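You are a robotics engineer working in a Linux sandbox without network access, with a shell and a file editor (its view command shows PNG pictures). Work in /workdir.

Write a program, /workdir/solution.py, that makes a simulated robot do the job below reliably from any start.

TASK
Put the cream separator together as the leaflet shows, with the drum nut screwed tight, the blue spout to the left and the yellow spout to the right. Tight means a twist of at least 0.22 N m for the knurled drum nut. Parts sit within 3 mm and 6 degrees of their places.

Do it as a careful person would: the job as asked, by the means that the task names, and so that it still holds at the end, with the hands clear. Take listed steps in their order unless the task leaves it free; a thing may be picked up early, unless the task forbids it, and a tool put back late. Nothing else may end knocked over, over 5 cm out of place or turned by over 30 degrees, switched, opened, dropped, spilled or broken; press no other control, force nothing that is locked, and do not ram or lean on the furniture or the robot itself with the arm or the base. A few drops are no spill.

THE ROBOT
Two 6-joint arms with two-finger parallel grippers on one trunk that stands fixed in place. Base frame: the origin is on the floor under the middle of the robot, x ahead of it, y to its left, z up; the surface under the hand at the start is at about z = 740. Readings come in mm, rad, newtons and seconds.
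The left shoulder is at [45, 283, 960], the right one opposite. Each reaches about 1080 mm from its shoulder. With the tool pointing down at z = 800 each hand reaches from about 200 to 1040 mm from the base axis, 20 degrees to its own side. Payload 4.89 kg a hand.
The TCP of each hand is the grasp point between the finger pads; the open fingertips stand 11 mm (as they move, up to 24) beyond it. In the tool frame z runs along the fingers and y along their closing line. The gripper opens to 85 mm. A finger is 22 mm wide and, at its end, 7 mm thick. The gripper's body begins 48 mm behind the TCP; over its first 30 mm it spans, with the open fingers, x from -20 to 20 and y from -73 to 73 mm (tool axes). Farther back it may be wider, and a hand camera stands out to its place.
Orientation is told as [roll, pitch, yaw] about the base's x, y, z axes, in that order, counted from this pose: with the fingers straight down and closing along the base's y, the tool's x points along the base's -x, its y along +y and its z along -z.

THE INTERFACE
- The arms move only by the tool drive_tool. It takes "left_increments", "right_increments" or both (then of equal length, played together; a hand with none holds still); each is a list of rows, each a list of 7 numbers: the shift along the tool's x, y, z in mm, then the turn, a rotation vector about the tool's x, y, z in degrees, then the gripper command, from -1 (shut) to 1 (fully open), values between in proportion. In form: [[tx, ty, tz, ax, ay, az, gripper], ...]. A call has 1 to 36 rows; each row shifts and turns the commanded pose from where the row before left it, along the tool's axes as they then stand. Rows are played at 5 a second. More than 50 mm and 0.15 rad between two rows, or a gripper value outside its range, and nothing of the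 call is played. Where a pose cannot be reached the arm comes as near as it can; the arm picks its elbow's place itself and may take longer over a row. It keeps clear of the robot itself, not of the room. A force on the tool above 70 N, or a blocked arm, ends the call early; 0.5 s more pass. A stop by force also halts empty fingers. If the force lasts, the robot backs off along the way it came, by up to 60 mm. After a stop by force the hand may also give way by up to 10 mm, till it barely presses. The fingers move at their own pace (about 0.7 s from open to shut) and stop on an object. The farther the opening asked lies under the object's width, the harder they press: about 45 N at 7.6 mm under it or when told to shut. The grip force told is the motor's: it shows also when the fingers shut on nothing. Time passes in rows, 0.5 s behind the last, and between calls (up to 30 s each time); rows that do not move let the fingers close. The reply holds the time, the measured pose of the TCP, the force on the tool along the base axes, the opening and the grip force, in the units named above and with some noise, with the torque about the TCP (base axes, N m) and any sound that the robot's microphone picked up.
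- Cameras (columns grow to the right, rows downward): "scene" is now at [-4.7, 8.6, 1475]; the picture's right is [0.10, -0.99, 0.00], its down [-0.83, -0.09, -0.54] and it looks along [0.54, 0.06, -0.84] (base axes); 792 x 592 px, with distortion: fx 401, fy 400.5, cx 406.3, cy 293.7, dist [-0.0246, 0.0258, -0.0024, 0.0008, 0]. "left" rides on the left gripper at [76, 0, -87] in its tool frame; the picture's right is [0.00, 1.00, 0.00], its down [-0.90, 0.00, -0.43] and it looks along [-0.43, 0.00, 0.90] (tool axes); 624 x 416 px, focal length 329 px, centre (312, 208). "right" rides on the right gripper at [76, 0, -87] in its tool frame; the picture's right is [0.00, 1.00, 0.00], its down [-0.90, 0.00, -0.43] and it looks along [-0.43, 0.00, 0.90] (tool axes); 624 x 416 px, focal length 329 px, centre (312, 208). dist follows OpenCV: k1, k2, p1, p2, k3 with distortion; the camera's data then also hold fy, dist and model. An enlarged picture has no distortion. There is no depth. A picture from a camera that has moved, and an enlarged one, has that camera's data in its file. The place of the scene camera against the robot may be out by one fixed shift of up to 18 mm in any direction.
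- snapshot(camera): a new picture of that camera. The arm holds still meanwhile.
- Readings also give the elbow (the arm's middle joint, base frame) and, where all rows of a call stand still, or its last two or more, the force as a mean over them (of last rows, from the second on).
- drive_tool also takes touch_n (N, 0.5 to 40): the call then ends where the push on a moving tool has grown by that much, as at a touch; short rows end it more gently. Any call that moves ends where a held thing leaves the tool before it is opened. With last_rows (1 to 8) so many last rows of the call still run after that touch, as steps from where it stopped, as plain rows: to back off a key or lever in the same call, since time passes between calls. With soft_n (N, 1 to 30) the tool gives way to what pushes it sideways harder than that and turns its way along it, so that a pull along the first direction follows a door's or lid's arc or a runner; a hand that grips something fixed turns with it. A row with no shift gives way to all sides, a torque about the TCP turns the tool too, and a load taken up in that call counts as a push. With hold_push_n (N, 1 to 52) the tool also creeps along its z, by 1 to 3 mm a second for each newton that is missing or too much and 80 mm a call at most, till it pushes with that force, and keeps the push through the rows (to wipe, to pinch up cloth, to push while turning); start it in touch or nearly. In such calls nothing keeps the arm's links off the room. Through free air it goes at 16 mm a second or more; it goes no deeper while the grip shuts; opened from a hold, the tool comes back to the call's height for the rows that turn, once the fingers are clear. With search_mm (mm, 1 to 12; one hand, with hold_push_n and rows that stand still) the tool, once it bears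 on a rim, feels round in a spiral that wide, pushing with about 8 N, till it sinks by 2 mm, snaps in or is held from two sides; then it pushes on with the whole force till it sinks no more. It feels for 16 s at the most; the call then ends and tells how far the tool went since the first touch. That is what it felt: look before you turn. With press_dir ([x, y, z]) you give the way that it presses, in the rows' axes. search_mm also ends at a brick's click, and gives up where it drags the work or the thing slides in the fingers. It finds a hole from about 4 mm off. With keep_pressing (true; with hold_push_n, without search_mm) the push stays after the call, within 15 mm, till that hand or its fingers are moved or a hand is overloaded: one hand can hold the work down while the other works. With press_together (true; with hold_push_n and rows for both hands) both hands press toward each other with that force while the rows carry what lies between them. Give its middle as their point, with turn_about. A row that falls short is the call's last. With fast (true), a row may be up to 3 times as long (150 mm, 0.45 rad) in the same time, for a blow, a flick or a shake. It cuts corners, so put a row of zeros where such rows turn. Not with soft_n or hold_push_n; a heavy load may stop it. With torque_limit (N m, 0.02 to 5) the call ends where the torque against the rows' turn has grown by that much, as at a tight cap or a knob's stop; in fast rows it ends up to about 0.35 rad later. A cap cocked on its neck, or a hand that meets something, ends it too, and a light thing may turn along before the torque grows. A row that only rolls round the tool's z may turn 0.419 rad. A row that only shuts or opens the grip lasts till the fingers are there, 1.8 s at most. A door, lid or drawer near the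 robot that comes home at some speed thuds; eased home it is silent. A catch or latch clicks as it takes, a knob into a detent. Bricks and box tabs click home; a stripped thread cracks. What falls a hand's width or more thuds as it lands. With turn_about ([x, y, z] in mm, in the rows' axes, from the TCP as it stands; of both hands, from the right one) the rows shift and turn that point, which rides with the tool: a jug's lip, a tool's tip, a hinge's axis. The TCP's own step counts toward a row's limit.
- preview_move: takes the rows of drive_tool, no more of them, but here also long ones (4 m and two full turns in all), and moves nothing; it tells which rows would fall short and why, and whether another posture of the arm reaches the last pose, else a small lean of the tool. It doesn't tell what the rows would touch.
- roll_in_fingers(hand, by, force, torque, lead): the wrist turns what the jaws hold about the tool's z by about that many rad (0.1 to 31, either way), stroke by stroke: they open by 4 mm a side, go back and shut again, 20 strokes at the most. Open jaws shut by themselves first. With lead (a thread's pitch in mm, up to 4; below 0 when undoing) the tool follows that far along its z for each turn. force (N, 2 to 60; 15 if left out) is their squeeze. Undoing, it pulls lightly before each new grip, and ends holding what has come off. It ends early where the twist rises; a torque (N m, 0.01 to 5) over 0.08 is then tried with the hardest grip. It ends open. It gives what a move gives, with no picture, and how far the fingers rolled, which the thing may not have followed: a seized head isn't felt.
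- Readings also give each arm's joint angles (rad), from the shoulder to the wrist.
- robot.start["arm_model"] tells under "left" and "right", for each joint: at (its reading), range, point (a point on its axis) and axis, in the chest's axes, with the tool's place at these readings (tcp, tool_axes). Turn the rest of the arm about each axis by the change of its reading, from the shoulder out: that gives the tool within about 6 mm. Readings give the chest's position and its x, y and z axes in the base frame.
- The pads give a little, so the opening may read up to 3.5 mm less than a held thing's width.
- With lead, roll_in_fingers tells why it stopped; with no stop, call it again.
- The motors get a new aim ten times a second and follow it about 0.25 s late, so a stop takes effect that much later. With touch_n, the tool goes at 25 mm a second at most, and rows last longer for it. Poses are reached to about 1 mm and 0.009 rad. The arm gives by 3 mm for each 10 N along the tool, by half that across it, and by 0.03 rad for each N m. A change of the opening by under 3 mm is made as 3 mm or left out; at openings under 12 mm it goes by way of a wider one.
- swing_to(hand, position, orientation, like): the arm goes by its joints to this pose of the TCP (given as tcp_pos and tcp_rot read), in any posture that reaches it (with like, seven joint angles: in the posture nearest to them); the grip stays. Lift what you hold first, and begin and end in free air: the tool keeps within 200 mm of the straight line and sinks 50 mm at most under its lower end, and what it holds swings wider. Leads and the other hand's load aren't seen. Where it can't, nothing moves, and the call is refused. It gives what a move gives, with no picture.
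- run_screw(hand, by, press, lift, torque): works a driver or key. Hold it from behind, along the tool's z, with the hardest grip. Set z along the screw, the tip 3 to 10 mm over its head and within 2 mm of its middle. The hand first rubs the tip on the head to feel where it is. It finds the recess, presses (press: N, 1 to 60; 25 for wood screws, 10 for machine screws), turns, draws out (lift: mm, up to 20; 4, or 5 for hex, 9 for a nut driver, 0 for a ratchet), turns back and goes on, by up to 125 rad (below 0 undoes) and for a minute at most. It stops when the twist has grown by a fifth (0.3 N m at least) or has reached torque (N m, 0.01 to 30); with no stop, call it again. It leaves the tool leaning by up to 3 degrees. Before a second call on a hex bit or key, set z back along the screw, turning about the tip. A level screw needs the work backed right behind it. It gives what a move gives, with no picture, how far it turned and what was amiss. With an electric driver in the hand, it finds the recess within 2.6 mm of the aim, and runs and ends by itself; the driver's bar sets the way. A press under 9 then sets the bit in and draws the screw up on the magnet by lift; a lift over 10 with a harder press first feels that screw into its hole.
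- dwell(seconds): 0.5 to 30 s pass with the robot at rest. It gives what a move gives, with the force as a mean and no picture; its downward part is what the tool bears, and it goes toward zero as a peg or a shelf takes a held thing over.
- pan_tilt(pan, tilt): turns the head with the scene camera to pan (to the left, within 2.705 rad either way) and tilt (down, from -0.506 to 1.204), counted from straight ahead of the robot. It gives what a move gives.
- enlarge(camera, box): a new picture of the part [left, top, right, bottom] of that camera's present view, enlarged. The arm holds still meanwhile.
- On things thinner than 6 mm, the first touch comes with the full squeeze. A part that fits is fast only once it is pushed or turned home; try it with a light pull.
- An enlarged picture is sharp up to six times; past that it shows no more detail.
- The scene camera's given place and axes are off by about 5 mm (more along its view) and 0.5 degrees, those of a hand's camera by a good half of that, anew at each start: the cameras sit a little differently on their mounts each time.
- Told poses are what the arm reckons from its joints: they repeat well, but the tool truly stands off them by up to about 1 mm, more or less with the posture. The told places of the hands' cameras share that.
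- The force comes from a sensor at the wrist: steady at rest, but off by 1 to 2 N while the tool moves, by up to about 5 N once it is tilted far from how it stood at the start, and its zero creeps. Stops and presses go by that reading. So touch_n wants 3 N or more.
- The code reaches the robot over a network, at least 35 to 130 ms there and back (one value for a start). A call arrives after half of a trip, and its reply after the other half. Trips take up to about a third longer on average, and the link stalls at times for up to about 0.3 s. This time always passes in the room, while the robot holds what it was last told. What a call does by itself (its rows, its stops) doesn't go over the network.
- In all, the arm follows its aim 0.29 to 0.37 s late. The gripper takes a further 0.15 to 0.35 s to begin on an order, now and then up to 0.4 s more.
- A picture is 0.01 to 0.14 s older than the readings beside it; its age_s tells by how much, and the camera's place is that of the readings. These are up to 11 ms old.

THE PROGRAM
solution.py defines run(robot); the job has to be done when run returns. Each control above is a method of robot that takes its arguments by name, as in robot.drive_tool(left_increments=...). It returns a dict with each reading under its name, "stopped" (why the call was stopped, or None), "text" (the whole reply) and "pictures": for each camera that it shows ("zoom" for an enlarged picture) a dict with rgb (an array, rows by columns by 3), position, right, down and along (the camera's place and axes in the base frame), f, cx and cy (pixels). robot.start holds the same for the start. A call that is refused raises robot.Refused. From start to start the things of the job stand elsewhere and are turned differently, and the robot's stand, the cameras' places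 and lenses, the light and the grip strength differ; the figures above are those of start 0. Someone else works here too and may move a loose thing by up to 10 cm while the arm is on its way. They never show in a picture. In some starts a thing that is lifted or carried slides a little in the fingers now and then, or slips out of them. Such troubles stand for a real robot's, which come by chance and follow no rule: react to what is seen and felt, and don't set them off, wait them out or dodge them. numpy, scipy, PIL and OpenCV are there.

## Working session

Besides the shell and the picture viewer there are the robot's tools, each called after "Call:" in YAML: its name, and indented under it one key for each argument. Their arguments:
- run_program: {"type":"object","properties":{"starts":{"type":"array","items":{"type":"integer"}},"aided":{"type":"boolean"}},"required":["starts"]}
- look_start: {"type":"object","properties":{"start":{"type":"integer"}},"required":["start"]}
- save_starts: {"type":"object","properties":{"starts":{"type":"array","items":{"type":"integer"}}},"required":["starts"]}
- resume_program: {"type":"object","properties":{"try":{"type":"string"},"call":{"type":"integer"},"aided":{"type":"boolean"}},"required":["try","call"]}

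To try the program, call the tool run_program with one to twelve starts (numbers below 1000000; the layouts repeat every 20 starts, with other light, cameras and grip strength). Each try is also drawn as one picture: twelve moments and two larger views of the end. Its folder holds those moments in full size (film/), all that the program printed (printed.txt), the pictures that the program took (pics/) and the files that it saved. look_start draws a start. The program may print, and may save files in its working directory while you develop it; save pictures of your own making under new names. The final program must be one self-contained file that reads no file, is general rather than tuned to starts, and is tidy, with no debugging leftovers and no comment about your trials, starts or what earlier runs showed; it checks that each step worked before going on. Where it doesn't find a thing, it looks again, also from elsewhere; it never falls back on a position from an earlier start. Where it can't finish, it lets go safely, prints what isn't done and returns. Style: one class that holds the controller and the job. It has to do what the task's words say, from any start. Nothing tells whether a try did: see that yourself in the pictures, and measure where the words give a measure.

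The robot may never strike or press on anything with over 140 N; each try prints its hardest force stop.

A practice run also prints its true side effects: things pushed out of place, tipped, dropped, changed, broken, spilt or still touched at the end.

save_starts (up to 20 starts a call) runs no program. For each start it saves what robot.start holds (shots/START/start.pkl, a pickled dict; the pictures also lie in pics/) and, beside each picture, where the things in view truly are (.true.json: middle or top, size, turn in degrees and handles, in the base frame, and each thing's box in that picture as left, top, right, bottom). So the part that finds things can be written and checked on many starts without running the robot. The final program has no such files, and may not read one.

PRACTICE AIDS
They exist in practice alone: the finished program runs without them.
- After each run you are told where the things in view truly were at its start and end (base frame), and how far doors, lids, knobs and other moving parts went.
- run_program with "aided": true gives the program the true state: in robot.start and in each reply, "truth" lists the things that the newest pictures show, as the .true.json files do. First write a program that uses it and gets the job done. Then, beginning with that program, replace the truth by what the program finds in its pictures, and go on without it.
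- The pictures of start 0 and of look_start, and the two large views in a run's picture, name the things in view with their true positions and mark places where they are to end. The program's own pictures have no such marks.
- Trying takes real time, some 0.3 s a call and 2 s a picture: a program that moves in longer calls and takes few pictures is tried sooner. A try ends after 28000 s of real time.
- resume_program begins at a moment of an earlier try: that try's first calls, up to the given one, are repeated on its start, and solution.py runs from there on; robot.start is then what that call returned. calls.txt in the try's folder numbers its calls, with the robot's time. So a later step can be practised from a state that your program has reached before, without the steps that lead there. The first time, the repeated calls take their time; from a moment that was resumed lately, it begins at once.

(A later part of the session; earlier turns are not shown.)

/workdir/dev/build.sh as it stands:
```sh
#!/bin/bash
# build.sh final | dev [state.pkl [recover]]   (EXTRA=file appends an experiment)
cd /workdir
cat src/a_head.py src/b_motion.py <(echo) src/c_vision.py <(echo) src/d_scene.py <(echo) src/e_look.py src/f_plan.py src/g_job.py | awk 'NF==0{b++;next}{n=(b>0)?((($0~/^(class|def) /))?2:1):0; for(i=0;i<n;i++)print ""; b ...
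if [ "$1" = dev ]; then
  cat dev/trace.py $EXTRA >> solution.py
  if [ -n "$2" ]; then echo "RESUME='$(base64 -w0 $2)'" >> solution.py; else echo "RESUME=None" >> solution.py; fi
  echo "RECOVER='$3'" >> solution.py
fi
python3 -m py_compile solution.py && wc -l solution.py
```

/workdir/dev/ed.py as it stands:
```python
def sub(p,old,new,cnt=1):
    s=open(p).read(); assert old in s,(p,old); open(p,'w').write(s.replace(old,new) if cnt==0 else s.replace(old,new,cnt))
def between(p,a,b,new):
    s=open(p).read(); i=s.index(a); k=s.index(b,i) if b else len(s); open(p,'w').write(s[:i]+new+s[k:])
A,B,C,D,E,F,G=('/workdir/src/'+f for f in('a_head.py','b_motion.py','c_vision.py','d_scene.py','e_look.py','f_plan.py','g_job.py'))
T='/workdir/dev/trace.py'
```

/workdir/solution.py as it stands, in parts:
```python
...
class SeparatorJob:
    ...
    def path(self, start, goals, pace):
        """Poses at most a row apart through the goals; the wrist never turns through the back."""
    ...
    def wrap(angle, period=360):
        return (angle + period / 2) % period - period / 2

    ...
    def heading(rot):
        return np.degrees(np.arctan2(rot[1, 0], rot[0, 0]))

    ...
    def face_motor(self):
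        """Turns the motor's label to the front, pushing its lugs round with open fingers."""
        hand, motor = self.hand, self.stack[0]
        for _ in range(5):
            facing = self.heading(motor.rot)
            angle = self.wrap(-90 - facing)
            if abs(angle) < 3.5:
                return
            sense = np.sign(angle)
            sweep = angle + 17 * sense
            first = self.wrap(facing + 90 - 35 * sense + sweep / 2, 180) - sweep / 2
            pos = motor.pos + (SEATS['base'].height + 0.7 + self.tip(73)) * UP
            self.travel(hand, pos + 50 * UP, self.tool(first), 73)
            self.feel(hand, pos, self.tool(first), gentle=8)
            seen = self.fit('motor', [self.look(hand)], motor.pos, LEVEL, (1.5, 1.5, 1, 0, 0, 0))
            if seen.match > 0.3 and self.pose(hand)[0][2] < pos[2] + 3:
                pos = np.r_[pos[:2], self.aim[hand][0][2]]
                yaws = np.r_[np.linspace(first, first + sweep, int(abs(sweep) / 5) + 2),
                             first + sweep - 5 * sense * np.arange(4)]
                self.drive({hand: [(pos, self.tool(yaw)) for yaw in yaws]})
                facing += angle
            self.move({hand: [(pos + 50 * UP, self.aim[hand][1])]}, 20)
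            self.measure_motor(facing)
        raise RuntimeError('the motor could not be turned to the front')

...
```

```bash
cd /workdir; grep -n "def label_side" -A32 src/d_scene.py; grep -n "def aligned" -A32 src/d_scene.py
```

```text
56:    def label_side(self, motor, views):
57-        """The motor's rotation with its y pointing away from the green label."""
58-        greens = []
59-        for middle in (-90, 90):
60-            points = self.circle(np.array([[75.5], [73], [70.5]]), np.array([[28], [38], [48]]),
61-                                 middle + np.arange(-20, 21, 2.0))
62-            shares = []
63-            for view in views:
64-                eye = (view.origin - motor.pos) @ motor.rot
65-                colours = self.sample(view, motor.pos + points @ motor.rot.T)
66-                shown = np.isfinite(colours[..., 0]) & self.exposed('motor', points, eye)
67-                shares += list(self.tint_match(colours[shown], view.hand, 'green'))
68-            greens.append(np.mean(shares) if len(shares) > 20 else 0.15)
69-        return motor.rot if greens[0] > greens[1] else motor.rot @ self.turn('z', 180)
70-
71-    def conflicts(self, name, pos, view, others):
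72-        """Whether a part seen at pos would stand in another one or be hidden by it."""
73-        radius, height = self.size(name)
74-        top = pos + height * UP
75-        for other in others:
76-            other_radius, other_height = self.size(other.name)
77-            if np.linalg.norm((other.pos - pos)[:2]) < 0.7 * (radius + other_radius):
78-                return True
79-            rise = max(other.pos[2] + other_height - top[2], 0) / (view.origin[2] - top[2])
80-            sight = top + (view.origin - top) * np.linspace(0, rise, 20)[:, None]
81-            if np.linalg.norm((sight - other.pos)[:, :2], axis=1).min() < other_radius:
82-                return True
83-        return False
84-
85-    def identify(self, views, names, known):
86-        """Finds the named parts upright on the table in survey pictures, away from known things."""
87-        ranked, found = [], []
88-        for name in dict.fromkeys(names):
21:    def aligned(self, thing, view, span=180):
22-        """A part's rotation with its x along the tube, lugs or notches that a picture shows.
23-
24-        span: how far that may be from the present x. Within a small span, one notch is enough.
25-        """
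26-        angles = np.arange(0, 360, 0.5)
27-        eye, contrast = (view.origin - thing.pos) @ thing.rot, []
28-        for radius, height, half in PARTS[thing.name].bar:
29-            across = np.degrees(half * np.linspace(-1.9, 1.9, 20) / radius)
30-            points = self.circle(radius, height, angles[:, None] + across)
31-            colours = self.sample(view, thing.pos + points @ thing.rot.T)
32-            one = colours[:, 5:8].mean(1) - colours[:, 2:5].mean(1)
33-            other = colours[:, 12:15].mean(1) - colours[:, 15:18].mean(1)
34-            bar = np.sqrt(np.maximum((one * other).sum(-1), 0))
35-            if 'spout' in thing.name:
36-                bar *= self.tint_match(colours[:, 6:14].mean(1), view.hand, thing.name.split()[0])
37-            contrast.append(np.nan_to_num(bar) * self.exposed(thing.name, points[:, 10] + UP, eye))
38-        contrast = gaussian_filter1d(np.mean(contrast, 0), 1.5, mode='wrap')
39-        ends = [0] if 'spout' in thing.name else [0, 360]
40-        joint = sum(np.sqrt(np.roll(maximum_filter(contrast, 7, mode='wrap'), end)) for end in ends)
41-        joint = gaussian_filter1d(joint, 3, mode='wrap') * (abs(self.wrap(angles)) <= span)
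42-        near = joint.argmax() + np.arange(-12, 13)
43-        peaks = [contrast[(near + end) % 720] for end in ends]
44-        if span < 90:
45-            peaks = [peak for peak in peaks if peak.max() >= 0.4 * np.max(peaks)]
46-        if min(map(max, peaks)) < 6:
47-            return None
48-        peaks = [np.maximum(peak - 0.5 * peak.max(), 0) for peak in peaks]
49-        return thing.rot @ self.turn('z', np.mean([peak @ near / peak.sum() / 2 for peak in peaks]))
50-
51-    def along_tube(self, spout, views):
52-        """A spout's rotation by the first view that shows its tube."""
53-        turns = (self.aligned(spout, view) for view in views)
```

```bash
cd /workdir; for f in runs/02[7-9]*/log.txt runs/034*/log.txt runs/039*/log.txt runs/042*/log.txt; do n=$(grep -c "measure_motor" $f); [ $n -gt 0 ] && { echo -n "$(echo $f | cut -d/ -f2): "; grep -m1 "find_motor" $f | sed 's/.*<motor \(\[[^]]*\]\) \(h[-0-9.]*\).*/\1 \2/' | tr '\n' ' '; grep "measure_motor" $f | head -4 | sed 's/.*<motor \(\[[^]]*\]\) \(h[-0-9.]*\).*\(yaw[-0-9.]*\).*/-> \1 \2 \3/' | tr '\n' ' '; echo; }; done 2>/dev/null | sed 's/ 740\. \]/]/g'; ls runs/042_start48/*.png | sed -n 20,30p
```

```text
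027_start10: [565.6  42.4] h-175.1 -> [565.3  42. ] h-90.4 yaw-91.0 
027_start3: [504.8 101.6] h-178.6 -> [506.3 101.7] h-90.5 yaw-91.0 
027_start8: [509.4  -8.6] h88.2 -> [509.2  -8.3] h-75.3 yaw-75.0 -> [509.4  -6.9] h-89.3 yaw-89.0 
028_start11: [452.  114.7] h174.7 -> [452.7 114.6] h-90.2 yaw-90.0 
028_start16: [555.7  88.7] h-77.3 -> [556.8  88.7] h-89.6 yaw-89.0 
029_start22: [556.8  89.8] h177.0 -> [551.1  97.9] h-107.2 yaw-107.0 -> [551.1  95.9] h-89.9 yaw-90.0 -> [551.   96.2] h-89.8 yaw-90.0 
029_start23: [504.9 101.6] h-178.6 -> [504.1  99.2] h-90.4 yaw-91.0 -> [504.2  99.3] h-90.5 yaw-91.0 
029_start27: [454.6  76.2] h-100.0 -> [453.9  75.9] h-89.6 yaw-90.0 
029_start28: [508.9  -8.5] h88.1 -> [507.2   4.3] h-16.6 yaw-17.0 -> [507.4   3.8] h-89.8 yaw-90.0 
029_start30: [564.7  43. ] h-175.4 -> [564.1  42.6] h-90.8 yaw-91.0 
029_start31: [452.1 114.8] h174.6 -> [451.1 112.5] h-90.8 yaw-91.0 
034_start22: [556.7  89.9] h177.0 -> [549.4  97.7] h-110.6 yaw-111.0 -> [548.5  96.3] h-90.5 yaw-91.0 
034_start31: [452.2 114.8] h174.6 -> [451.6 113.5] h-90.8 yaw-91.0 
034_start36: [556.2  88.5] h-77.2 -> [556.6  89.3] h-89.6 yaw-89.0 
039_start42: [556.8  90. ] h176.9 -> [555.9  88.3] h-91.0 yaw-91.0 
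039_start43: [504.9 101.9] h-178.6 -> [504.6 100.5] h-90.5 yaw-91.0 
042_start43: [505.  101.9] h-178.5 -> [504.3 100.5] h-90.3 yaw-90.0 
042_start47: [455.   76.8] h-100.1 -> [454.9  76. ] h-90.6 yaw-90.0 
042_start48: [508.6  -8.4] h88.2 -> [503.    2.6] h-174.0 yaw6.0 -> [501.3   0.1] h-90.5 yaw89.0 
runs/042_start48/v019_locate_disc.png
runs/042_start48/v020_locate_stopper.png
runs/042_start48/v021_face_motor_.png
runs/042_start48/v022_measure_motor_.png
runs/042_start48/v023_measure_motor_.png
runs/042_start48/v024_face_motor_.png
runs/042_start48/v025_measure_motor_.png
runs/042_start48/v026_measure_motor_.png
runs/042_start48/v027_locate_base.png
runs/042_start48/v028_gauge_base.png
runs/042_start48/v029_gauge_base.png
```

```bash
cd /workdir; python3 - <<'E'
from PIL import Image
fs=['042_start48/v021_face_motor_','042_start48/v022_measure_motor_','042_start48/v025_measure_motor_','042_start43/v0*_measure_motor_','042_start47/v0*_measure_motor_','029_start28/v0*_measure_motor_']
import glob
ims=[Image.open(sorted(glob.glob(f'runs/{f}.png'))[0]).convert('RGB').resize((520,347)) for f in fs]
W=Image.new('RGB',(1560,694))
for i,im in enumerate(ims): W.paste(im,((i%3)*520,(i//3)*347))
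W.save('t.png')
E
```

```text
(no output)
```

View /workdir/t.png

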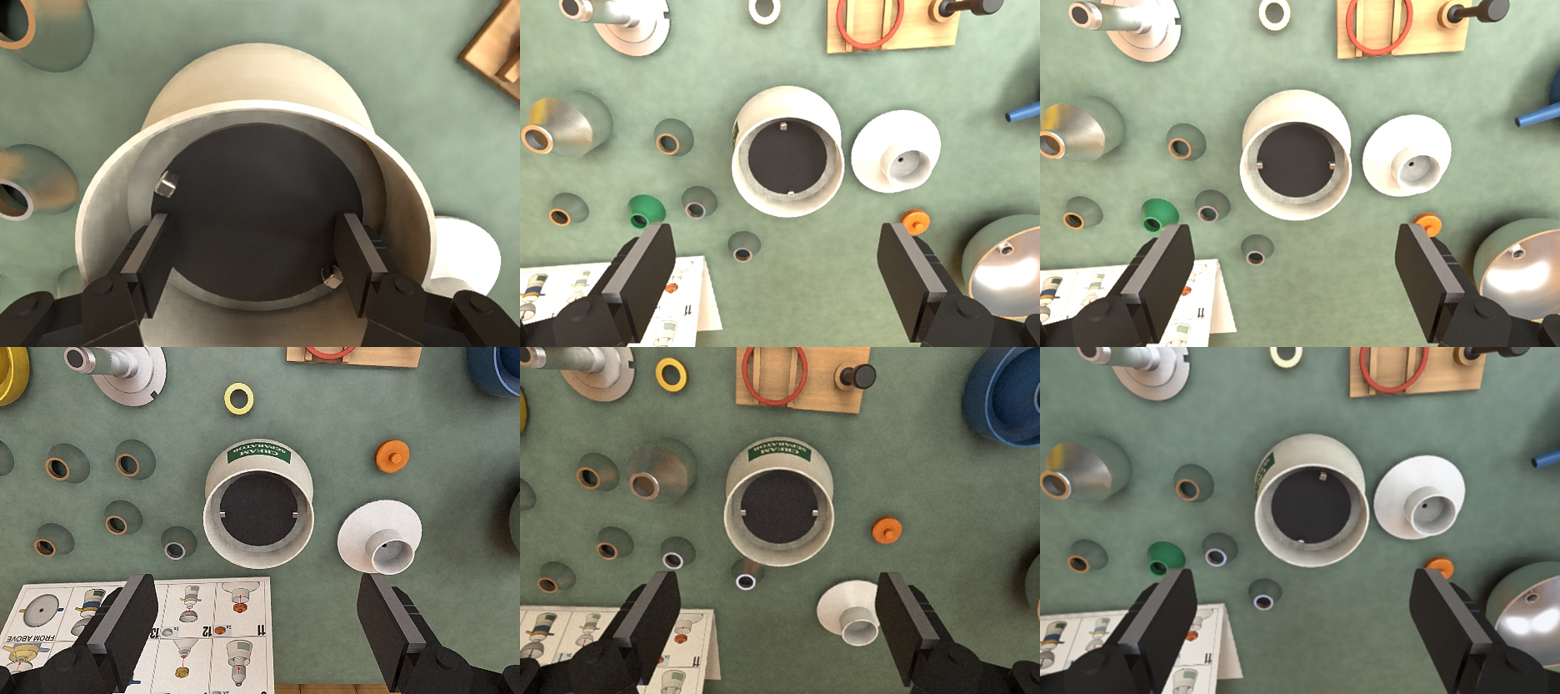

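```bash
cd /workdir; python3 - <<'E'
import sys; sys.path.insert(0,'dev')
from ed import *
sub(G,"""        for _ in range(5):
            facing = self.heading(motor.rot)
            angle = self.wrap(-90 - facing)
""","""        for _ in range(8):
            # The lugs look the same after half a turn, so each push stays well under a quarter.
            facing = self.heading(motor.rot)
            angle = np.clip(self.wrap(-90 - facing), -60, 60)
""")
E
rm -rf src_v4; cp -r src src_v4; dev/build.sh final; awk 'length>100{print FILENAME": "FNR": "length}' solution.py; python3 -m pyflakes solution.py 2>&1 | head; grep -n "overturn\b\|overturn(" solution.py; python3 - <<'E'
import re,collections
s=open('/workdir/solution.py').read()
for n in re.findall(r'def (\w+)',s)+re.findall(r'^([A-Z_]+) =',s,re.M):
    if len(re.findall(r'\b'+n+r'\b',s))<2: print('unused',n)
E
diff final_036.py solution.py
```

```text
1742 solution.py
python3.13: No module named pyflakes
unused __init__
unused run
111c111
<         body=[(11.4, 0), (18.5, 0), (18.5, 13), (17.9, 14), (11.4, 14)],
---
>         body=[(11.4, 0), (17.9, 0), (18.5, 1), (18.5, 13), (17.9, 14), (11.4, 14)],
138c138
<                   others=[(0, 7, 37.4)], leans=[0, 15, 30, 45]),
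---
>                   others=[(0, 7, 37.4)], leans=[0, 15, 30, 45, 90]),
171a172
> TIME_ALLOWED = 3000
487a489,493
>     def overturned(self, thing):
>         """A part whose two faces look alike, taken to lie the other way up."""
>         return Record(**{**vars(thing), 'pos': 2 * self.middle(thing) - thing.pos,
>                          'rot': thing.rot @ self.turn('x', 180)})
> 
935c941
<             seen.pos, seen.rot = 2 * self.middle(seen) - seen.pos, seen.rot @ self.turn('x', 180)
---
>             seen = self.overturned(seen)
968a975,976
>         if self.state['clock'] > TIME_ALLOWED:
>             raise TimeoutError('the search for a way on takes too long')
1136a1145,1147
>         if thing.name == 'nut' and self.lean(thing.rot) > 170:
>             seen = self.locate(self.overturned(thing))
>             return seen and self.overturned(seen)
1495a1507,1519
>     def unwind(self):
>         """Brings a wrist that has rolled round to the back toward the front again."""
>         joints, (pos, rot) = self.state[self.hand + '_joint angles'], self.aim[self.hand]
>         yaw = SIDE[self.hand] * np.degrees(joints[6] - joints[0])
>         if abs(yaw) > 140:
>             angles = -np.sign(yaw) * np.arange(8, 90, 8)
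>             self.drive({self.hand: [(pos, self.turn('z', angle) @ rot) for angle in angles]})
> 
>     def over_seat(self):
>         """How high the held part is over its seat."""
>         part = self.carried(self.load, self.pose(self.hand))
>         return part.pos[2] - self.seats(part.name)[0].pos[2]
> 
1497a1522,1528
>         if self.holding() and self.over_seat() < NUT_TRAVEL / 2:
>             # Upside down, the nut slides over the thread. It is turned over on the table.
>             pos, rot = self.aim[self.hand]
>             self.move({self.hand: [(pos + 35 * UP, rot)]}, 15)
>             self.set_down()
>             self.loose[-1] = self.overturned(self.loose[-1])
>             raise RuntimeError('the nut is upside down')
1502a1534,1537
>         self.unwind()
> 
>     def weight(self):
>         return -self.call('dwell', seconds=0.5)[self.hand + '_wrist_force'][2]
1505,1507c1540,1553
<         self.tight = False
<         self.roll(by=-25.0, lead=-2.0)
<         if not self.holding():
---
>         """Turns the nut to the top of its thread without a pull, and tries whether it is free."""
>         hand, self.tight = self.hand, False
>         foot, travel = self.aim[hand][0], max(NUT_TRAVEL - self.over_seat(), 0)
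>         for stroke in range(8):
>             pos = foot + min(0.9 * stroke, travel) * UP
>             self.grip(hand, self.hold.release)
>             self.move({hand: [(pos, self.tool(-80))]})
>             tare = self.weight()
>             self.grip(hand, 0)
>             self.move({hand: [(pos + 0.9 * UP, self.tool(80))]})
>         self.move({hand: [(pos + 6 * UP, self.tool(80))]})
>         if self.weight() > tare + 3.3 or not self.holding():
>             self.move({hand: [(pos, self.tool(80))]})
>             self.let_go()
1608c1654,1655
<         for _ in range(5):
---
>         for _ in range(8):
>             # The lugs look the same after half a turn, so each push stays well under a quarter.
1610c1657
<             angle = self.wrap(-90 - facing)
---
>             angle = np.clip(self.wrap(-90 - facing), -60, 60)
```

```bash
cd /workdir; sed -i 's/so each push stays well under a quarter\./so one push goes a sixth at the most./' src/g_job.py; dev/build.sh final; grep -n "half a turn" solution.py; cp solution.py final_043.py; tail -5 solution.py; md5sum solution.py
```

```text
1742 solution.py
1655:            # The lugs look the same after half a turn, so one push goes a sixth at the most.
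            print(f'The hands could not be drawn back: {error}.')


def run(robot):
    SeparatorJob(robot).assemble()
82eedf1788e854de13694e27656536ef  solution.py
```

Call:
run_program:
  starts: [1012,1013,1014,1015,1016,1017,1018,1019,1020,1021,1022,1028]

```text
start 1012: the program ran to its end; ended at 675 s after 337 calls; force stops 0; side effects: none; picture: runs/043_start1012/film.png
truly, at the start (base frame, mm): separator motor middle [566.0, 142.0, 792.0], turned -93.0 degrees; drum base middle [470.0, -42.0, 799.0], turned -3.0 degrees; rubber seal middle [379.0, 218.0, 759.0], turned -96.0 degrees; cone disc middle [635.0, -8.0, 753.0], turned 81.0 degrees; cone disc middle [608.0, -93.0, 753.0], turned -2.0 degrees; cone disc middle [524.0, -153.0, 753.0], turned -79.0 degrees; cone disc middle [748.0, 240.0, 753.0], turned 171.0 degrees; cone disc middle [699.0, -135.0, 753.0], turned -109.0 degrees; cone disc middle [691.0, -239.0, 753.0], turned 137.0 degrees; parting disc middle [782.0, -371.0, 755.0], turned -38.0 degrees; drum hood middle [564.0, -273.0, 786.0], turned -88.0 degrees; skim milk spout middle [465.0, 522.0, 777.0], turned 78.0 degrees; cream spout middle [402.0, -231.0, 763.0], turned -86.0 degrees; float chamber middle [585.0, 325.0, 771.0], turned -90.0 degrees; float middle [480.0, 272.0, 752.0], turned 88.0 degrees; milk bowl middle [669.0, 530.0, 781.0], turned 170.0 degrees
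truly, at the end (base frame, mm): separator motor middle [566.0, 142.0, 792.0], turned -93.0 degrees; drum base middle [566.0, 143.0, 873.0], turned 88.0 degrees; rubber seal middle [566.0, 144.0, 825.0], turned -111.0 degrees; drum hood middle [566.0, 143.0, 874.0], turned -87.0 degrees; skim milk spout middle [567.0, 170.0, 875.0], turned 89.0 degrees; cream spout middle [565.0, 113.0, 907.0], turned -91.0 degrees; float chamber middle [565.0, 142.0, 941.0], turned -105.0 degrees; float middle [566.0, 143.0, 953.0], turned 74.0 degrees; milk bowl middle [565.0, 143.0, 1005.0], turned 170.0 degrees; milk stopper middle [565.0, 142.0, 1023.0], turned -96.0 degrees; drying board middle [383.0, 250.0, 751.0], turned -96.0 degrees
The separator is assembled.

start 1013: the program ran to its end; ended at 752 s after 372 calls; force stops 0; side effects: none; picture: runs/043_start1013/film.png
truly, at the start (base frame, mm): separator motor middle [453.0, 145.0, 792.0], turned -92.0 degrees; drum base middle [284.0, -30.0, 799.0], turned -85.0 degrees; rubber seal middle [305.0, 223.0, 759.0], turned -92.0 degrees; cone disc middle [395.0, -11.0, 753.0], turned -100.0 degrees; cone disc middle [609.0, -64.0, 753.0], turned 88.0 degrees; cone disc middle [435.0, -205.0, 753.0], turned -123.0 degrees; cone disc middle [640.0, 199.0, 753.0], turned -167.0 degrees; cone disc middle [600.0, -152.0, 753.0], turned -19.0 degrees; cone disc middle [476.0, 14.0, 753.0], turned 84.0 degrees; parting disc middle [602.0, -336.0, 755.0], turned -40.0 degrees; drum hood middle [435.0, -358.0, 786.0], turned -70.0 degrees; skim milk spout middle [309.0, 450.0, 777.0], turned 93.0 degrees; cream spout middle [301.0, -246.0, 763.0], turned -89.0 degrees; float chamber middle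 [483.0, 321.0, 771.0], turned -73.0 degrees; float middle [621.0, 378.0, 752.0], turned -94.0 degrees; milk bowl middle [550.0, 612.0, 781.0], turned -47.0 degrees
truly, at the end (base frame, mm): separator motor middle [453.0, 145.0, 792.0], turned -92.0 degrees; drum base middle [453.0, 145.0, 873.0], turned -92.0 degrees; rubber seal middle [453.0, 144.0, 825.0], turned -64.0 degrees; cone disc middle [453.0, 145.0, 848.0], turned -104.0 degrees; cone disc middle [453.0, 145.0, 864.0], turned 87.0 degrees; cone disc middle [453.0, 145.0, 880.0], turned -127.0 degrees; cone disc middle [453.0, 145.0, 856.0], turned -168.0 degrees; cone disc middle [453.0, 145.0, 872.0], turned -36.0 degrees; cone disc middle [453.0, 144.0, 840.0], turned 103.0 degrees; skim milk spout middle [453.0, 173.0, 875.0], turned 89.0 degrees; cream spout middle [452.0, 115.0, 907.0], turned -91.0 degrees; float chamber middle [452.0, 145.0, 941.0], turned -87.0 degrees; float middle [454.0, 145.0, 953.0], turned -95.0 degrees; milk bowl middle [452.0, 145.0, 1005.0], turned -47.0 degrees; milk stopper middle [452.0, 145.0, 1023.0], turned -92.0 degrees; knurled drum nut middle [453.0, 145.0, 927.0], turned -38.0 degrees
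Trouble: stopped in row 10 (right hand): the held thing left the tool; the commanded pose is now the measured one.
The separator is assembled.

start 1014: the program ran to its end; ended at 678 s after 333 calls; force stops 0; side effects: none; picture: runs/043_start1014/film.png
truly, at the start (base frame, mm): separator motor middle [567.0, 42.0, 792.0], turned -89.0 degrees; drum base middle [458.0, -117.0, 799.0], turned -92.0 degrees; rubber seal middle [422.0, 92.0, 759.0], turned -92.0 degrees; cone disc middle [567.0, -95.0, 753.0], turned -92.0 degrees; cone disc middle [567.0, -189.0, 753.0], turned -99.0 degrees; cone disc middle [540.0, -296.0, 753.0], turned -75.0 degrees; cone disc middle [713.0, 76.0, 753.0], turned 103.0 degrees; cone disc middle [717.0, -174.0, 753.0], turned 111.0 degrees; cone disc middle [698.0, -297.0, 753.0], turned -107.0 degrees; parting disc middle [718.0, -407.0, 755.0], turned 129.0 degrees; drum hood middle [557.0, -420.0, 786.0], turned 108.0 degrees; skim milk spout middle [414.0, 391.0, 777.0], turned 93.0 degrees; cream spout middle [398.0, -321.0, 763.0], turned -88.0 degrees; float chamber middle [599.0, 239.0, 771.0], turned -82.0 degrees; float middle [756.0, 221.0, 752.0], turned -159.0 degrees; milk bowl middle [680.0, 458.0, 781.0], turned -173.0 degrees
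truly, at the end (base frame, mm): separator motor middle [567.0, 42.0, 792.0], turned -89.0 degrees; drum base middle [567.0, 42.0, 873.0], turned -88.0 degrees; rubber seal middle [567.0, 42.0, 825.0], turned -63.0 degrees; cone disc middle [567.0, 42.0, 840.0], turned -103.0 degrees; cone disc middle [567.0, 42.0, 856.0], turned -98.0 degrees; cone disc middle [567.0, 42.0, 848.0], turned 106.0 degrees; skim milk spout middle [567.0, 71.0, 875.0], turned 91.0 degrees; cream spout middle [567.0, 13.0, 907.0], turned -90.0 degrees; float chamber middle [567.0, 42.0, 941.0], turned -101.0 degrees; milk bowl middle [567.0, 42.0, 1005.0], turned -173.0 degrees; milk stopper middle [566.0, 42.0, 1023.0], turned -92.0 degrees; knurled drum nut middle [567.0, 42.0, 927.0], turned 136.0 degrees; drying board middle [423.0, 124.0, 751.0], turned -92.0 degrees
The separator is assembled.

start 1015: the program ran to its end; ended at 806 s after 371 calls; force stops 0; side effects: none; picture: runs/043_start1015/film.png
truly, at the start (base frame, mm): separator motor middle [470.0, 100.0, 792.0], turned -90.0 degrees; drum base middle [304.0, -73.0, 799.0], turned 31.0 degrees; rubber seal middle [291.0, 169.0, 759.0], turned -104.0 degrees; cone disc middle [478.0, -48.0, 753.0], turned -129.0 degrees; cone disc middle [461.0, -153.0, 753.0], turned -86.0 degrees; cone disc middle [467.0, -235.0, 753.0], turned -89.0 degrees; cone disc middle [655.0, 67.0, 753.0], turned 169.0 degrees; cone disc middle [607.0, -51.0, 753.0], turned 180.0 degrees; cone disc middle [407.0, -453.0, 753.0], turned -98.0 degrees; parting disc middle [596.0, -177.0, 755.0], turned -33.0 degrees; drum hood middle [449.0, -320.0, 786.0], turned -92.0 degrees; skim milk spout middle [291.0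, 451.0, 777.0], turned -100.0 degrees; cream spout middle [307.0, -292.0, 763.0], turned -85.0 degrees; float chamber middle [569.0, 288.0, 771.0], turned 177.0 degrees; float middle [404.0, 230.0, 752.0], turned 106.0 degrees; milk bowl middle [541.0, 512.0, 781.0], turned -70.0 degrees
truly, at the end (base frame, mm): separator motor middle [470.0, 100.0, 792.0], turned -90.0 degrees; drum base middle [470.0, 101.0, 873.0], turned 90.0 degrees; drum hood middle [470.0, 101.0, 874.0], turned -91.0 degrees; skim milk spout middle [470.0, 130.0, 875.0], turned 90.0 degrees; cream spout middle [471.0, 72.0, 907.0], turned -90.0 degrees; float chamber middle [470.0, 101.0, 941.0], turned 177.0 degrees; float middle [470.0, 100.0, 953.0], turned 91.0 degrees; milk bowl middle [470.0, 101.0, 1005.0], turned -71.0 degrees; milk stopper middle [470.0, 101.0, 1023.0], turned -104.0 degrees; knurled drum nut middle [470.0, 101.0, 927.0], turned 75.0 degrees; drying board middle [299.0, 200.0, 751.0], turned -104.0 degrees
Trouble: the blue spout is not on its seat.
The separator is assembled.

start 1016: the program ran to its end; ended at 720 s after 342 calls; force stops 0; side effects: none; picture: runs/043_start1016/film.png
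truly, at the start (base frame, mm): separator motor middle [556.0, 89.0, 792.0], turned -77.0 degrees; drum base middle [382.0, 29.0, 799.0], turned -176.0 degrees; rubber seal middle [384.0, 153.0, 759.0], turned -91.0 degrees; cone disc middle [607.0, -123.0, 753.0], turned 0.0 degrees; cone disc middle [734.0, -309.0, 753.0], turned -178.0 degrees; cone disc middle [550.0, -207.0, 753.0], turned -96.0 degrees; cone disc middle [712.0, 140.0, 753.0], turned -139.0 degrees; cone disc middle [704.0, -65.0, 753.0], turned -45.0 degrees; cone disc middle [718.0, -201.0, 753.0], turned -102.0 degrees; parting disc middle [532.0, -314.0, 755.0], turned 164.0 degrees; drum hood middle [650.0, -409.0, 786.0], turned -90.0 degrees; skim milk spout middle [410.0, 351.0, 777.0], turned -4.0 degrees; cream spout middle [408.0, -273.0, 763.0], turned -94.0 degrees; float chamber middle [585.0, 275.0, 771.0], turned -90.0 degrees; float middle [698.0, 235.0, 752.0], turned -11.0 degrees; milk bowl middle [739.0, 539.0, 781.0], turned 41.0 degrees
truly, at the end (base frame, mm): separator motor middle [556.0, 89.0, 792.0], turned -89.0 degrees; rubber seal middle [556.0, 89.0, 825.0], turned -59.0 degrees; skim milk spout middle [556.0, 118.0, 875.0], turned 91.0 degrees; cream spout middle [556.0, 60.0, 907.0], turned -90.0 degrees; float chamber middle [556.0, 89.0, 941.0], turned -105.0 degrees; milk bowl middle [557.0, 89.0, 1005.0], turned 41.0 degrees; milk stopper middle [556.0, 89.0, 1023.0], turned -91.0 degrees; drying board middle [385.0, 185.0, 751.0], turned -91.0 degrees
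The separator is assembled.

start 1017: the program ran to its end; ended at 670 s after 331 calls; force stops 0; side effects: none; picture: runs/043_start1017/film.png
truly, at the start (base frame, mm): separator motor middle [525.0, 153.0, 792.0], turned -91.0 degrees; drum base middle [426.0, -37.0, 799.0], turned -63.0 degrees; rubber seal middle [343.0, 156.0, 759.0], turned -94.0 degrees; cone disc middle [609.0, -105.0, 753.0], turned -80.0 degrees; cone disc middle [626.0, -212.0, 753.0], turned -32.0 degrees; cone disc middle [579.0, -363.0, 753.0], turned 88.0 degrees; cone disc middle [557.0, 6.0, 753.0], turned -52.0 degrees; cone disc middle [698.0, 187.0, 753.0], turned -12.0 degrees; cone disc middle [486.0, -190.0, 753.0], turned 97.0 degrees; parting disc middle [464.0, -380.0, 755.0], turned -5.0 degrees; drum hood middle [492.0, -280.0, 786.0], turned -90.0 degrees; skim milk spout middle [421.0, 424.0, 777.0], turned 175.0 degrees; cream spout middle [358.0, -227.0, 763.0], turned -85.0 degrees; float chamber middle [628.0, 323.0, 771.0], turned -93.0 degrees; float middle [481.0, 305.0, 752.0], turned -164.0 degrees; milk bowl middle [643.0, 526.0, 781.0], turned -10.0 degrees
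truly, at the end (base frame, mm): separator motor middle [525.0, 153.0, 792.0], turned -91.0 degrees; drum base middle [525.0, 153.0, 873.0], turned -90.0 degrees; rubber seal middle [525.0, 154.0, 825.0], turned -78.0 degrees; cone disc middle [525.0, 153.0, 856.0], turned -75.0 degrees; cone disc middle [524.0, 153.0, 872.0], turned -31.0 degrees; cone disc middle [524.0, 153.0, 840.0], turned -48.0 degrees; cone disc middle [525.0, 153.0, 848.0], turned -15.0 degrees; cone disc middle [525.0, 153.0, 864.0], turned 128.0 degrees; skim milk spout middle [526.0, 182.0, 875.0], turned 89.0 degrees; cream spout middle [525.0, 124.0, 907.0], turned -90.0 degrees; float chamber middle [525.0, 153.0, 941.0], turned -93.0 degrees; float middle [525.0, 153.0, 953.0], turned -164.0 degrees; milk bowl middle [525.0, 153.0, 1005.0], turned -10.0 degrees; milk stopper middle [525.0, 153.0, 1023.0], turned -95.0 degrees; knurled drum nut middle [525.0, 153.0, 927.0], turned -38.0 degrees; drying board middle [345.0, 188.0, 751.0], turned -94.0 degrees
The separator is assembled.

start 1018: the program ran to its end; ended at 691 s after 341 calls; force stops 0; side effects: none; picture: runs/043_start1018/film.png
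truly, at the start (base frame, mm): separator motor middle [546.0, 147.0, 792.0], turned -91.0 degrees; drum base middle [434.0, -30.0, 799.0], turned -95.0 degrees; rubber seal middle [392.0, 228.0, 759.0], turned -98.0 degrees; cone disc middle [600.0, 1.0, 753.0], turned -66.0 degrees; cone disc middle [580.0, -96.0, 753.0], turned -89.0 degrees; cone disc middle [567.0, -178.0, 753.0], turned -96.0 degrees; cone disc middle [720.0, 175.0, 753.0], turned 1.0 degrees; cone disc middle [695.0, -101.0, 753.0], turned 179.0 degrees; cone disc middle [659.0, -179.0, 753.0], turned -89.0 degrees; parting disc middle [664.0, -307.0, 755.0], turned 121.0 degrees; drum hood middle [542.0, -280.0, 786.0], turned -90.0 degrees; skim milk spout middle [421.0, 518.0, 777.0], turned -101.0 degrees; cream spout middle [414.0, -255.0, 763.0], turned -95.0 degrees; float chamber middle [585.0, 325.0, 771.0], turned -90.0 degrees; float middle [487.0, 275.0, 752.0], turned -90.0 degrees; milk bowl middle [761.0, 490.0, 781.0], turned 87.0 degrees
truly, at the end (base frame, mm): separator motor middle [546.0, 147.0, 792.0], turned -91.0 degrees; drum base middle [546.0, 147.0, 873.0], turned -90.0 degrees; rubber seal middle [545.0, 147.0, 825.0], turned -70.0 degrees; cone disc middle [546.0, 148.0, 856.0], turned -88.0 degrees; cone disc middle [546.0, 147.0, 880.0], turned -80.0 degrees; cone disc middle [546.0, 147.0, 848.0], turned 1.0 degrees; cone disc middle [546.0, 147.0, 872.0], turned -88.0 degrees; skim milk spout middle [547.0, 177.0, 875.0], turned 89.0 degrees; cream spout middle [546.0, 118.0, 907.0], turned -90.0 degrees; float chamber middle [546.0, 147.0, 941.0], turned -105.0 degrees; float middle [545.0, 147.0, 953.0], turned -90.0 degrees; milk bowl middle [546.0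, 147.0, 1005.0], turned 87.0 degrees; milk stopper middle [545.0, 147.0, 1023.0], turned -98.0 degrees; knurled drum nut middle [546.0, 147.0, 927.0], turned 47.0 degrees; drying board middle [396.0, 260.0, 751.0], turned -98.0 degrees
The separator is assembled.

start 1019: the program ran to its end; ended at 666 s after 331 calls; force stops 0; side effects: none; picture: runs/043_start1019/film.png
truly, at the start (base frame, mm): separator motor middle [470.0, 150.0, 792.0], turned -90.0 degrees; drum base middle [300.0, -34.0, 799.0], turned 93.0 degrees; rubber seal middle [279.0, 159.0, 759.0], turned -96.0 degrees; cone disc middle [645.0, 190.0, 753.0], turned 170.0 degrees; cone disc middle [481.0, -143.0, 753.0], turned 162.0 degrees; cone disc middle [458.0, -17.0, 753.0], turned -161.0 degrees; cone disc middle [599.0, -44.0, 753.0], turned -6.0 degrees; cone disc middle [587.0, -146.0, 753.0], turned -173.0 degrees; cone disc middle [575.0, -239.0, 753.0], turned 55.0 degrees; parting disc middle [529.0, -393.0, 755.0], turned -15.0 degrees; drum hood middle [465.0, -246.0, 786.0], turned -113.0 degrees; skim milk spout middle [308.0, 526.0, 777.0], turned -77.0 degrees; cream spout middle [329.0, -265.0, 763.0], turned -86.0 degrees; float chamber middle [502.0, 360.0, 771.0], turned -96.0 degrees; float middle [656.0, 328.0, 752.0], turned 0.0 degrees; milk bowl middle [549.0, 563.0, 781.0], turned 169.0 degrees
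truly, at the end (base frame, mm): separator motor middle [470.0, 150.0, 792.0], turned -90.0 degrees; drum base middle [470.0, 150.0, 873.0], turned 91.0 degrees; rubber seal middle [470.0, 151.0, 825.0], turned -80.0 degrees; cone disc middle [470.0, 150.0, 848.0], turned 168.0 degrees; cone disc middle [470.0, 150.0, 864.0], turned 148.0 degrees; cone disc middle [470.0, 150.0, 840.0], turned -165.0 degrees; cone disc middle [470.0, 150.0, 856.0], turned -6.0 degrees; cone disc middle [470.0, 150.0, 872.0], turned -172.0 degrees; skim milk spout middle [471.0, 178.0, 875.0], turned 90.0 degrees; cream spout middle [471.0, 121.0, 907.0], turned -90.0 degrees; float chamber middle [470.0, 150.0, 941.0], turned -96.0 degrees; float middle [471.0, 150.0, 953.0], turned 0.0 degrees; milk bowl middle [470.0, 151.0, 1005.0], turned 169.0 degrees; milk stopper middle [470.0, 150.0, 1023.0], turned -96.0 degrees; knurled drum nut middle [470.0, 150.0, 927.0], turned -26.0 degrees; drying board middle [282.0, 191.0, 751.0], turned -96.0 degrees
The separator is assembled.

start 1020: the program ran to its end; ended at 998 s after 502 calls; force stops 0; side effects: none; picture: runs/043_start1020/film.png
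truly, at the start (base frame, mm): separator motor middle [470.0, 100.0, 792.0], turned -90.0 degrees; drum base middle [295.0, -92.0, 799.0], turned -84.0 degrees; rubber seal middle [273.0, 176.0, 759.0], turned -95.0 degrees; cone disc middle [456.0, -133.0, 753.0], turned -81.0 degrees; cone disc middle [608.0, -107.0, 753.0], turned 73.0 degrees; cone disc middle [472.0, -225.0, 753.0], turned -77.0 degrees; cone disc middle [559.0, -359.0, 753.0], turned -50.0 degrees; cone disc middle [611.0, 94.0, 753.0], turned 35.0 degrees; cone disc middle [612.0, -256.0, 753.0], turned 150.0 degrees; parting disc middle [516.0, -473.0, 755.0], turned -49.0 degrees; drum hood middle [443.0, -322.0, 786.0], turned -89.0 degrees; skim milk spout middle [310.0, 429.0, 777.0], turned 93.0 degrees; cream spout middle [299.0, -271.0, 763.0], turned -87.0 degrees; float chamber middle [584.0, 266.0, 771.0], turned -5.0 degrees; float middle [427.0, 423.0, 752.0], turned -173.0 degrees; milk bowl middle [596.0, 506.0, 781.0], turned 113.0 degrees
truly, at the end (base frame, mm): separator motor middle [470.0, 100.0, 792.0], turned -90.0 degrees; drum base middle [470.0, 100.0, 873.0], turned -89.0 degrees; rubber seal middle [470.0, 99.0, 825.0], turned -123.0 degrees; drum hood middle [470.0, 100.0, 874.0], turned -89.0 degrees; skim milk spout middle [468.0, 128.0, 875.0], turned 94.0 degrees; cream spout middle [471.0, 70.0, 907.0], turned -90.0 degrees; float chamber middle [470.0, 99.0, 941.0], turned -5.0 degrees; float middle [470.0, 100.0, 953.0], turned -174.0 degrees; milk bowl middle [470.0, 99.0, 1005.0], turned 108.0 degrees; milk stopper middle [470.0, 99.0, 1023.0], turned -95.0 degrees; knurled drum nut middle [470.0, 100.0, 927.0], turned -35.0 degrees; drying board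 middle [275.0, 208.0, 751.0], turned -95.0 degrees
Trouble: stopped in row 6 (right hand): the held thing left the tool; the commanded pose is now the measured one.
Trouble: stopped in row 12 (left hand): the held thing left the tool; the commanded pose is now the measured one.
Trouble: the nut is upside down.
Trouble: stopped in row 5 (left hand): the held thing left the tool; the commanded pose is now the measured one.
The separator is assembled.

start 1021: the program ran to its end; ended at 696 s after 333 calls; force stops 0; side effects: none; picture: runs/043_start1021/film.png
truly, at the start (base frame, mm): separator motor middle [470.0, 100.0, 792.0], turned -90.0 degrees; drum base middle [318.0, -71.0, 799.0], turned 28.0 degrees; rubber seal middle [274.0, 165.0, 759.0], turned -94.0 degrees; cone disc middle [471.0, -67.0, 753.0], turned -161.0 degrees; cone disc middle [611.0, 146.0, 753.0], turned 12.0 degrees; cone disc middle [453.0, -165.0, 753.0], turned -75.0 degrees; cone disc middle [591.0, -80.0, 753.0], turned 178.0 degrees; cone disc middle [603.0, 50.0, 753.0], turned 124.0 degrees; cone disc middle [583.0, -220.0, 753.0], turned -7.0 degrees; parting disc middle [583.0, -372.0, 755.0], turned 113.0 degrees; drum hood middle [438.0, -356.0, 786.0], turned -91.0 degrees; skim milk spout middle [418.0, 469.0, 777.0], turned 93.0 degrees; cream spout middle [308.0, -305.0, 763.0], turned -85.0 degrees; float chamber middle [499.0, 293.0, 771.0], turned -89.0 degrees; float middle [389.0, 220.0, 752.0], turned -96.0 degrees; milk bowl middle [725.0, 328.0, 781.0], turned -157.0 degrees
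truly, at the end (base frame, mm): separator motor middle [470.0, 100.0, 792.0], turned -90.0 degrees; drum base middle [470.0, 99.0, 873.0], turned 91.0 degrees; rubber seal middle [470.0, 100.0, 825.0], turned -108.0 degrees; cone disc middle [470.0, 99.0, 856.0], turned -161.0 degrees; cone disc middle [470.0, 99.0, 848.0], turned 19.0 degrees; cone disc middle [470.0, 99.0, 872.0], turned -74.0 degrees; cone disc middle [470.0, 99.0, 864.0], turned 179.0 degrees; cone disc middle [470.0, 99.0, 840.0], turned 138.0 degrees; cone disc middle [470.0, 99.0, 880.0], turned -6.0 degrees; skim milk spout middle [468.0, 129.0, 875.0], turned 93.0 degrees; cream spout middle [470.0, 71.0, 907.0], turned -90.0 degrees; float chamber middle [470.0, 100.0, 941.0], turned -104.0 degrees; float middle [469.0, 100.0, 953.0], turned -111.0 degrees; milk bowl middle [470.0, 100.0, 1005.0], turned -157.0 degrees; milk stopper middle [469.0, 99.0, 1023.0], turned -102.0 degrees; knurled drum nut middle [470.0, 99.0, 927.0], turned 89.0 degrees
The separator is assembled.

start 1022: the program ran to its end; ended at 820 s after 394 calls; force stops 0; side effects: none; picture: runs/043_start1022/film.png
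truly, at the start (base frame, mm): separator motor middle [557.0, 90.0, 792.0], turned 177.0 degrees; drum base middle [340.0, -84.0, 799.0], turned -91.0 degrees; rubber seal middle [301.0, 125.0, 759.0], turned -92.0 degrees; cone disc middle [451.0, -63.0, 753.0], turned -83.0 degrees; cone disc middle [447.0, -149.0, 753.0], turned -78.0 degrees; cone disc middle [452.0, -239.0, 753.0], turned -84.0 degrees; cone disc middle [561.0, -52.0, 753.0], turned -90.0 degrees; cone disc middle [597.0, -137.0, 753.0], turned -89.0 degrees; cone disc middle [549.0, -226.0, 753.0], turned -91.0 degrees; parting disc middle [588.0, -325.0, 755.0], turned -100.0 degrees; drum hood middle [421.0, -418.0, 786.0], turned -78.0 degrees; skim milk spout middle [329.0, 410.0, 777.0], turned 94.0 degrees; cream spout middle [321.0, -248.0, 763.0], turned -88.0 degrees; float chamber middle [538.0, 306.0, 771.0], turned -107.0 degrees; float middle [397.0, 156.0, 752.0], turned -44.0 degrees; milk bowl middle [520.0, 528.0, 781.0], turned 9.0 degrees
truly, at the end (base frame, mm): separator motor middle [557.0, 91.0, 792.0], turned -90.0 degrees; drum base middle [558.0, 90.0, 873.0], turned -90.0 degrees; drum hood middle [558.0, 91.0, 874.0], turned -76.0 degrees; skim milk spout middle [558.0, 119.0, 875.0], turned 89.0 degrees; cream spout middle [557.0, 62.0, 907.0], turned -91.0 degrees; float chamber middle [557.0, 91.0, 941.0], turned -107.0 degrees; float middle [558.0, 90.0, 953.0], turned -44.0 degrees; milk bowl middle [557.0, 90.0, 1005.0], turned 8.0 degrees; milk stopper middle [557.0, 91.0, 1023.0], turned -92.0 degrees; knurled drum nut middle [558.0, 90.0, 927.0], turned -164.0 degrees; drying board middle [303.0, 157.0, 751.0], turned -92.0 degrees
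Trouble: the blue spout is not on its seat.
The separator is assembled.

start 1028: the program ran to its end; ended at 790 s after 397 calls; force stops 0; side effects: none; picture: runs/043_start1028/film.png
truly, at the start (base frame, mm): separator motor middle [509.0, -9.0, 792.0], turned 88.0 degrees; drum base middle [341.0, -187.0, 799.0], turned 88.0 degrees; rubber seal middle [341.0, 99.0, 759.0], turned -87.0 degrees; cone disc middle [500.0, -161.0, 753.0], turned -68.0 degrees; cone disc middle [694.0, -69.0, 753.0], turned -121.0 degrees; cone disc middle [618.0, -540.0, 753.0], turned 111.0 degrees; cone disc middle [607.0, -136.0, 753.0], turned -86.0 degrees; cone disc middle [511.0, -430.0, 753.0], turned 173.0 degrees; cone disc middle [619.0, -347.0, 753.0], turned -112.0 degrees; parting disc middle [625.0, -225.0, 755.0], turned -66.0 degrees; drum hood middle [471.0, -282.0, 786.0], turned -151.0 degrees; skim milk spout middle [426.0, 377.0, 777.0], turned -67.0 degrees; cream spout middle [377.0, -457.0, 763.0], turned -104.0 degrees; float chamber middle [522.0, 162.0, 771.0], turned -97.0 degrees; float middle [642.0, 214.0, 752.0], turned 0.0 degrees; milk bowl middle [687.0, 368.0, 781.0], turned 90.0 degrees
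truly, at the end (base frame, mm): separator motor middle [511.0, -7.0, 792.0], turned -89.0 degrees; skim milk spout middle [511.0, 21.0, 875.0], turned 90.0 degrees; cream spout middle [511.0, -37.0, 907.0], turned -90.0 degrees; float chamber middle [511.0, -7.0, 941.0], turned -97.0 degrees; float middle [512.0, -7.0, 953.0], turned -16.0 degrees; milk bowl middle [511.0, -7.0, 1005.0], turned 97.0 degrees; milk stopper middle [510.0, -7.0, 1023.0], turned -77.0 degrees; drying board middle [339.0, 131.0, 751.0], turned -87.0 degrees
Trouble: stopped in row 4 (left hand): the held thing left the tool; the commanded pose is now the measured one.
The separator is assembled.
```

```bash
cd /workdir; md5sum solution.py final_043.py; ls runs/043_start1016 runs/043_start1016/film | head -40; ls runs/043_start1016/pics | tail -8; cat dev/t44* | head -40
```

```text
82eedf1788e854de13694e27656536ef  solution.py
82eedf1788e854de13694e27656536ef  final_043.py
runs/043_start1016:
calls.txt
film
film.png
pics
printed.txt
solution.py

runs/043_start1016/film:
00_0s.png
01_32s.png
02_81s.png
03_111s.png
04_141s.png
05_183s.png
06_217s.png
07_277s.png
08_344s.png
09_466s.png
10_599s.png
11_720s.png
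369_zoom.json
369_zoom.png
372_zoom.json
372_zoom.png
377_zoom.json
377_zoom.png
383_zoom.json
383_zoom.png
"""true xy of motor and upper parts at each inspect"""
import sys; sys.path.insert(0,'dev')
from vlib import *
d=sys.argv[1]
for f in sorted(glob.glob(d+'/v*inspect*.pkl')):
    p=pickle.load(open(f,'rb')); o=[]
    for t in p['truth'] or []:
        n=NM.get(t['name'])
        if n in('motor','base','hood','blue spout','yellow spout','chamber','float','bowl','stopper'):
            c=np.array(t['centre'][:2],float)
            if 'spout' in t['name']: a=np.radians(t['yaw']); c-=29*np.array([np.cos(a),np.sin(a)])
            o.append(f'{n[:4]}{c.round(1).tolist()}')
    print(f.split('/')[-1][:-4].ljust(28),*o)
```

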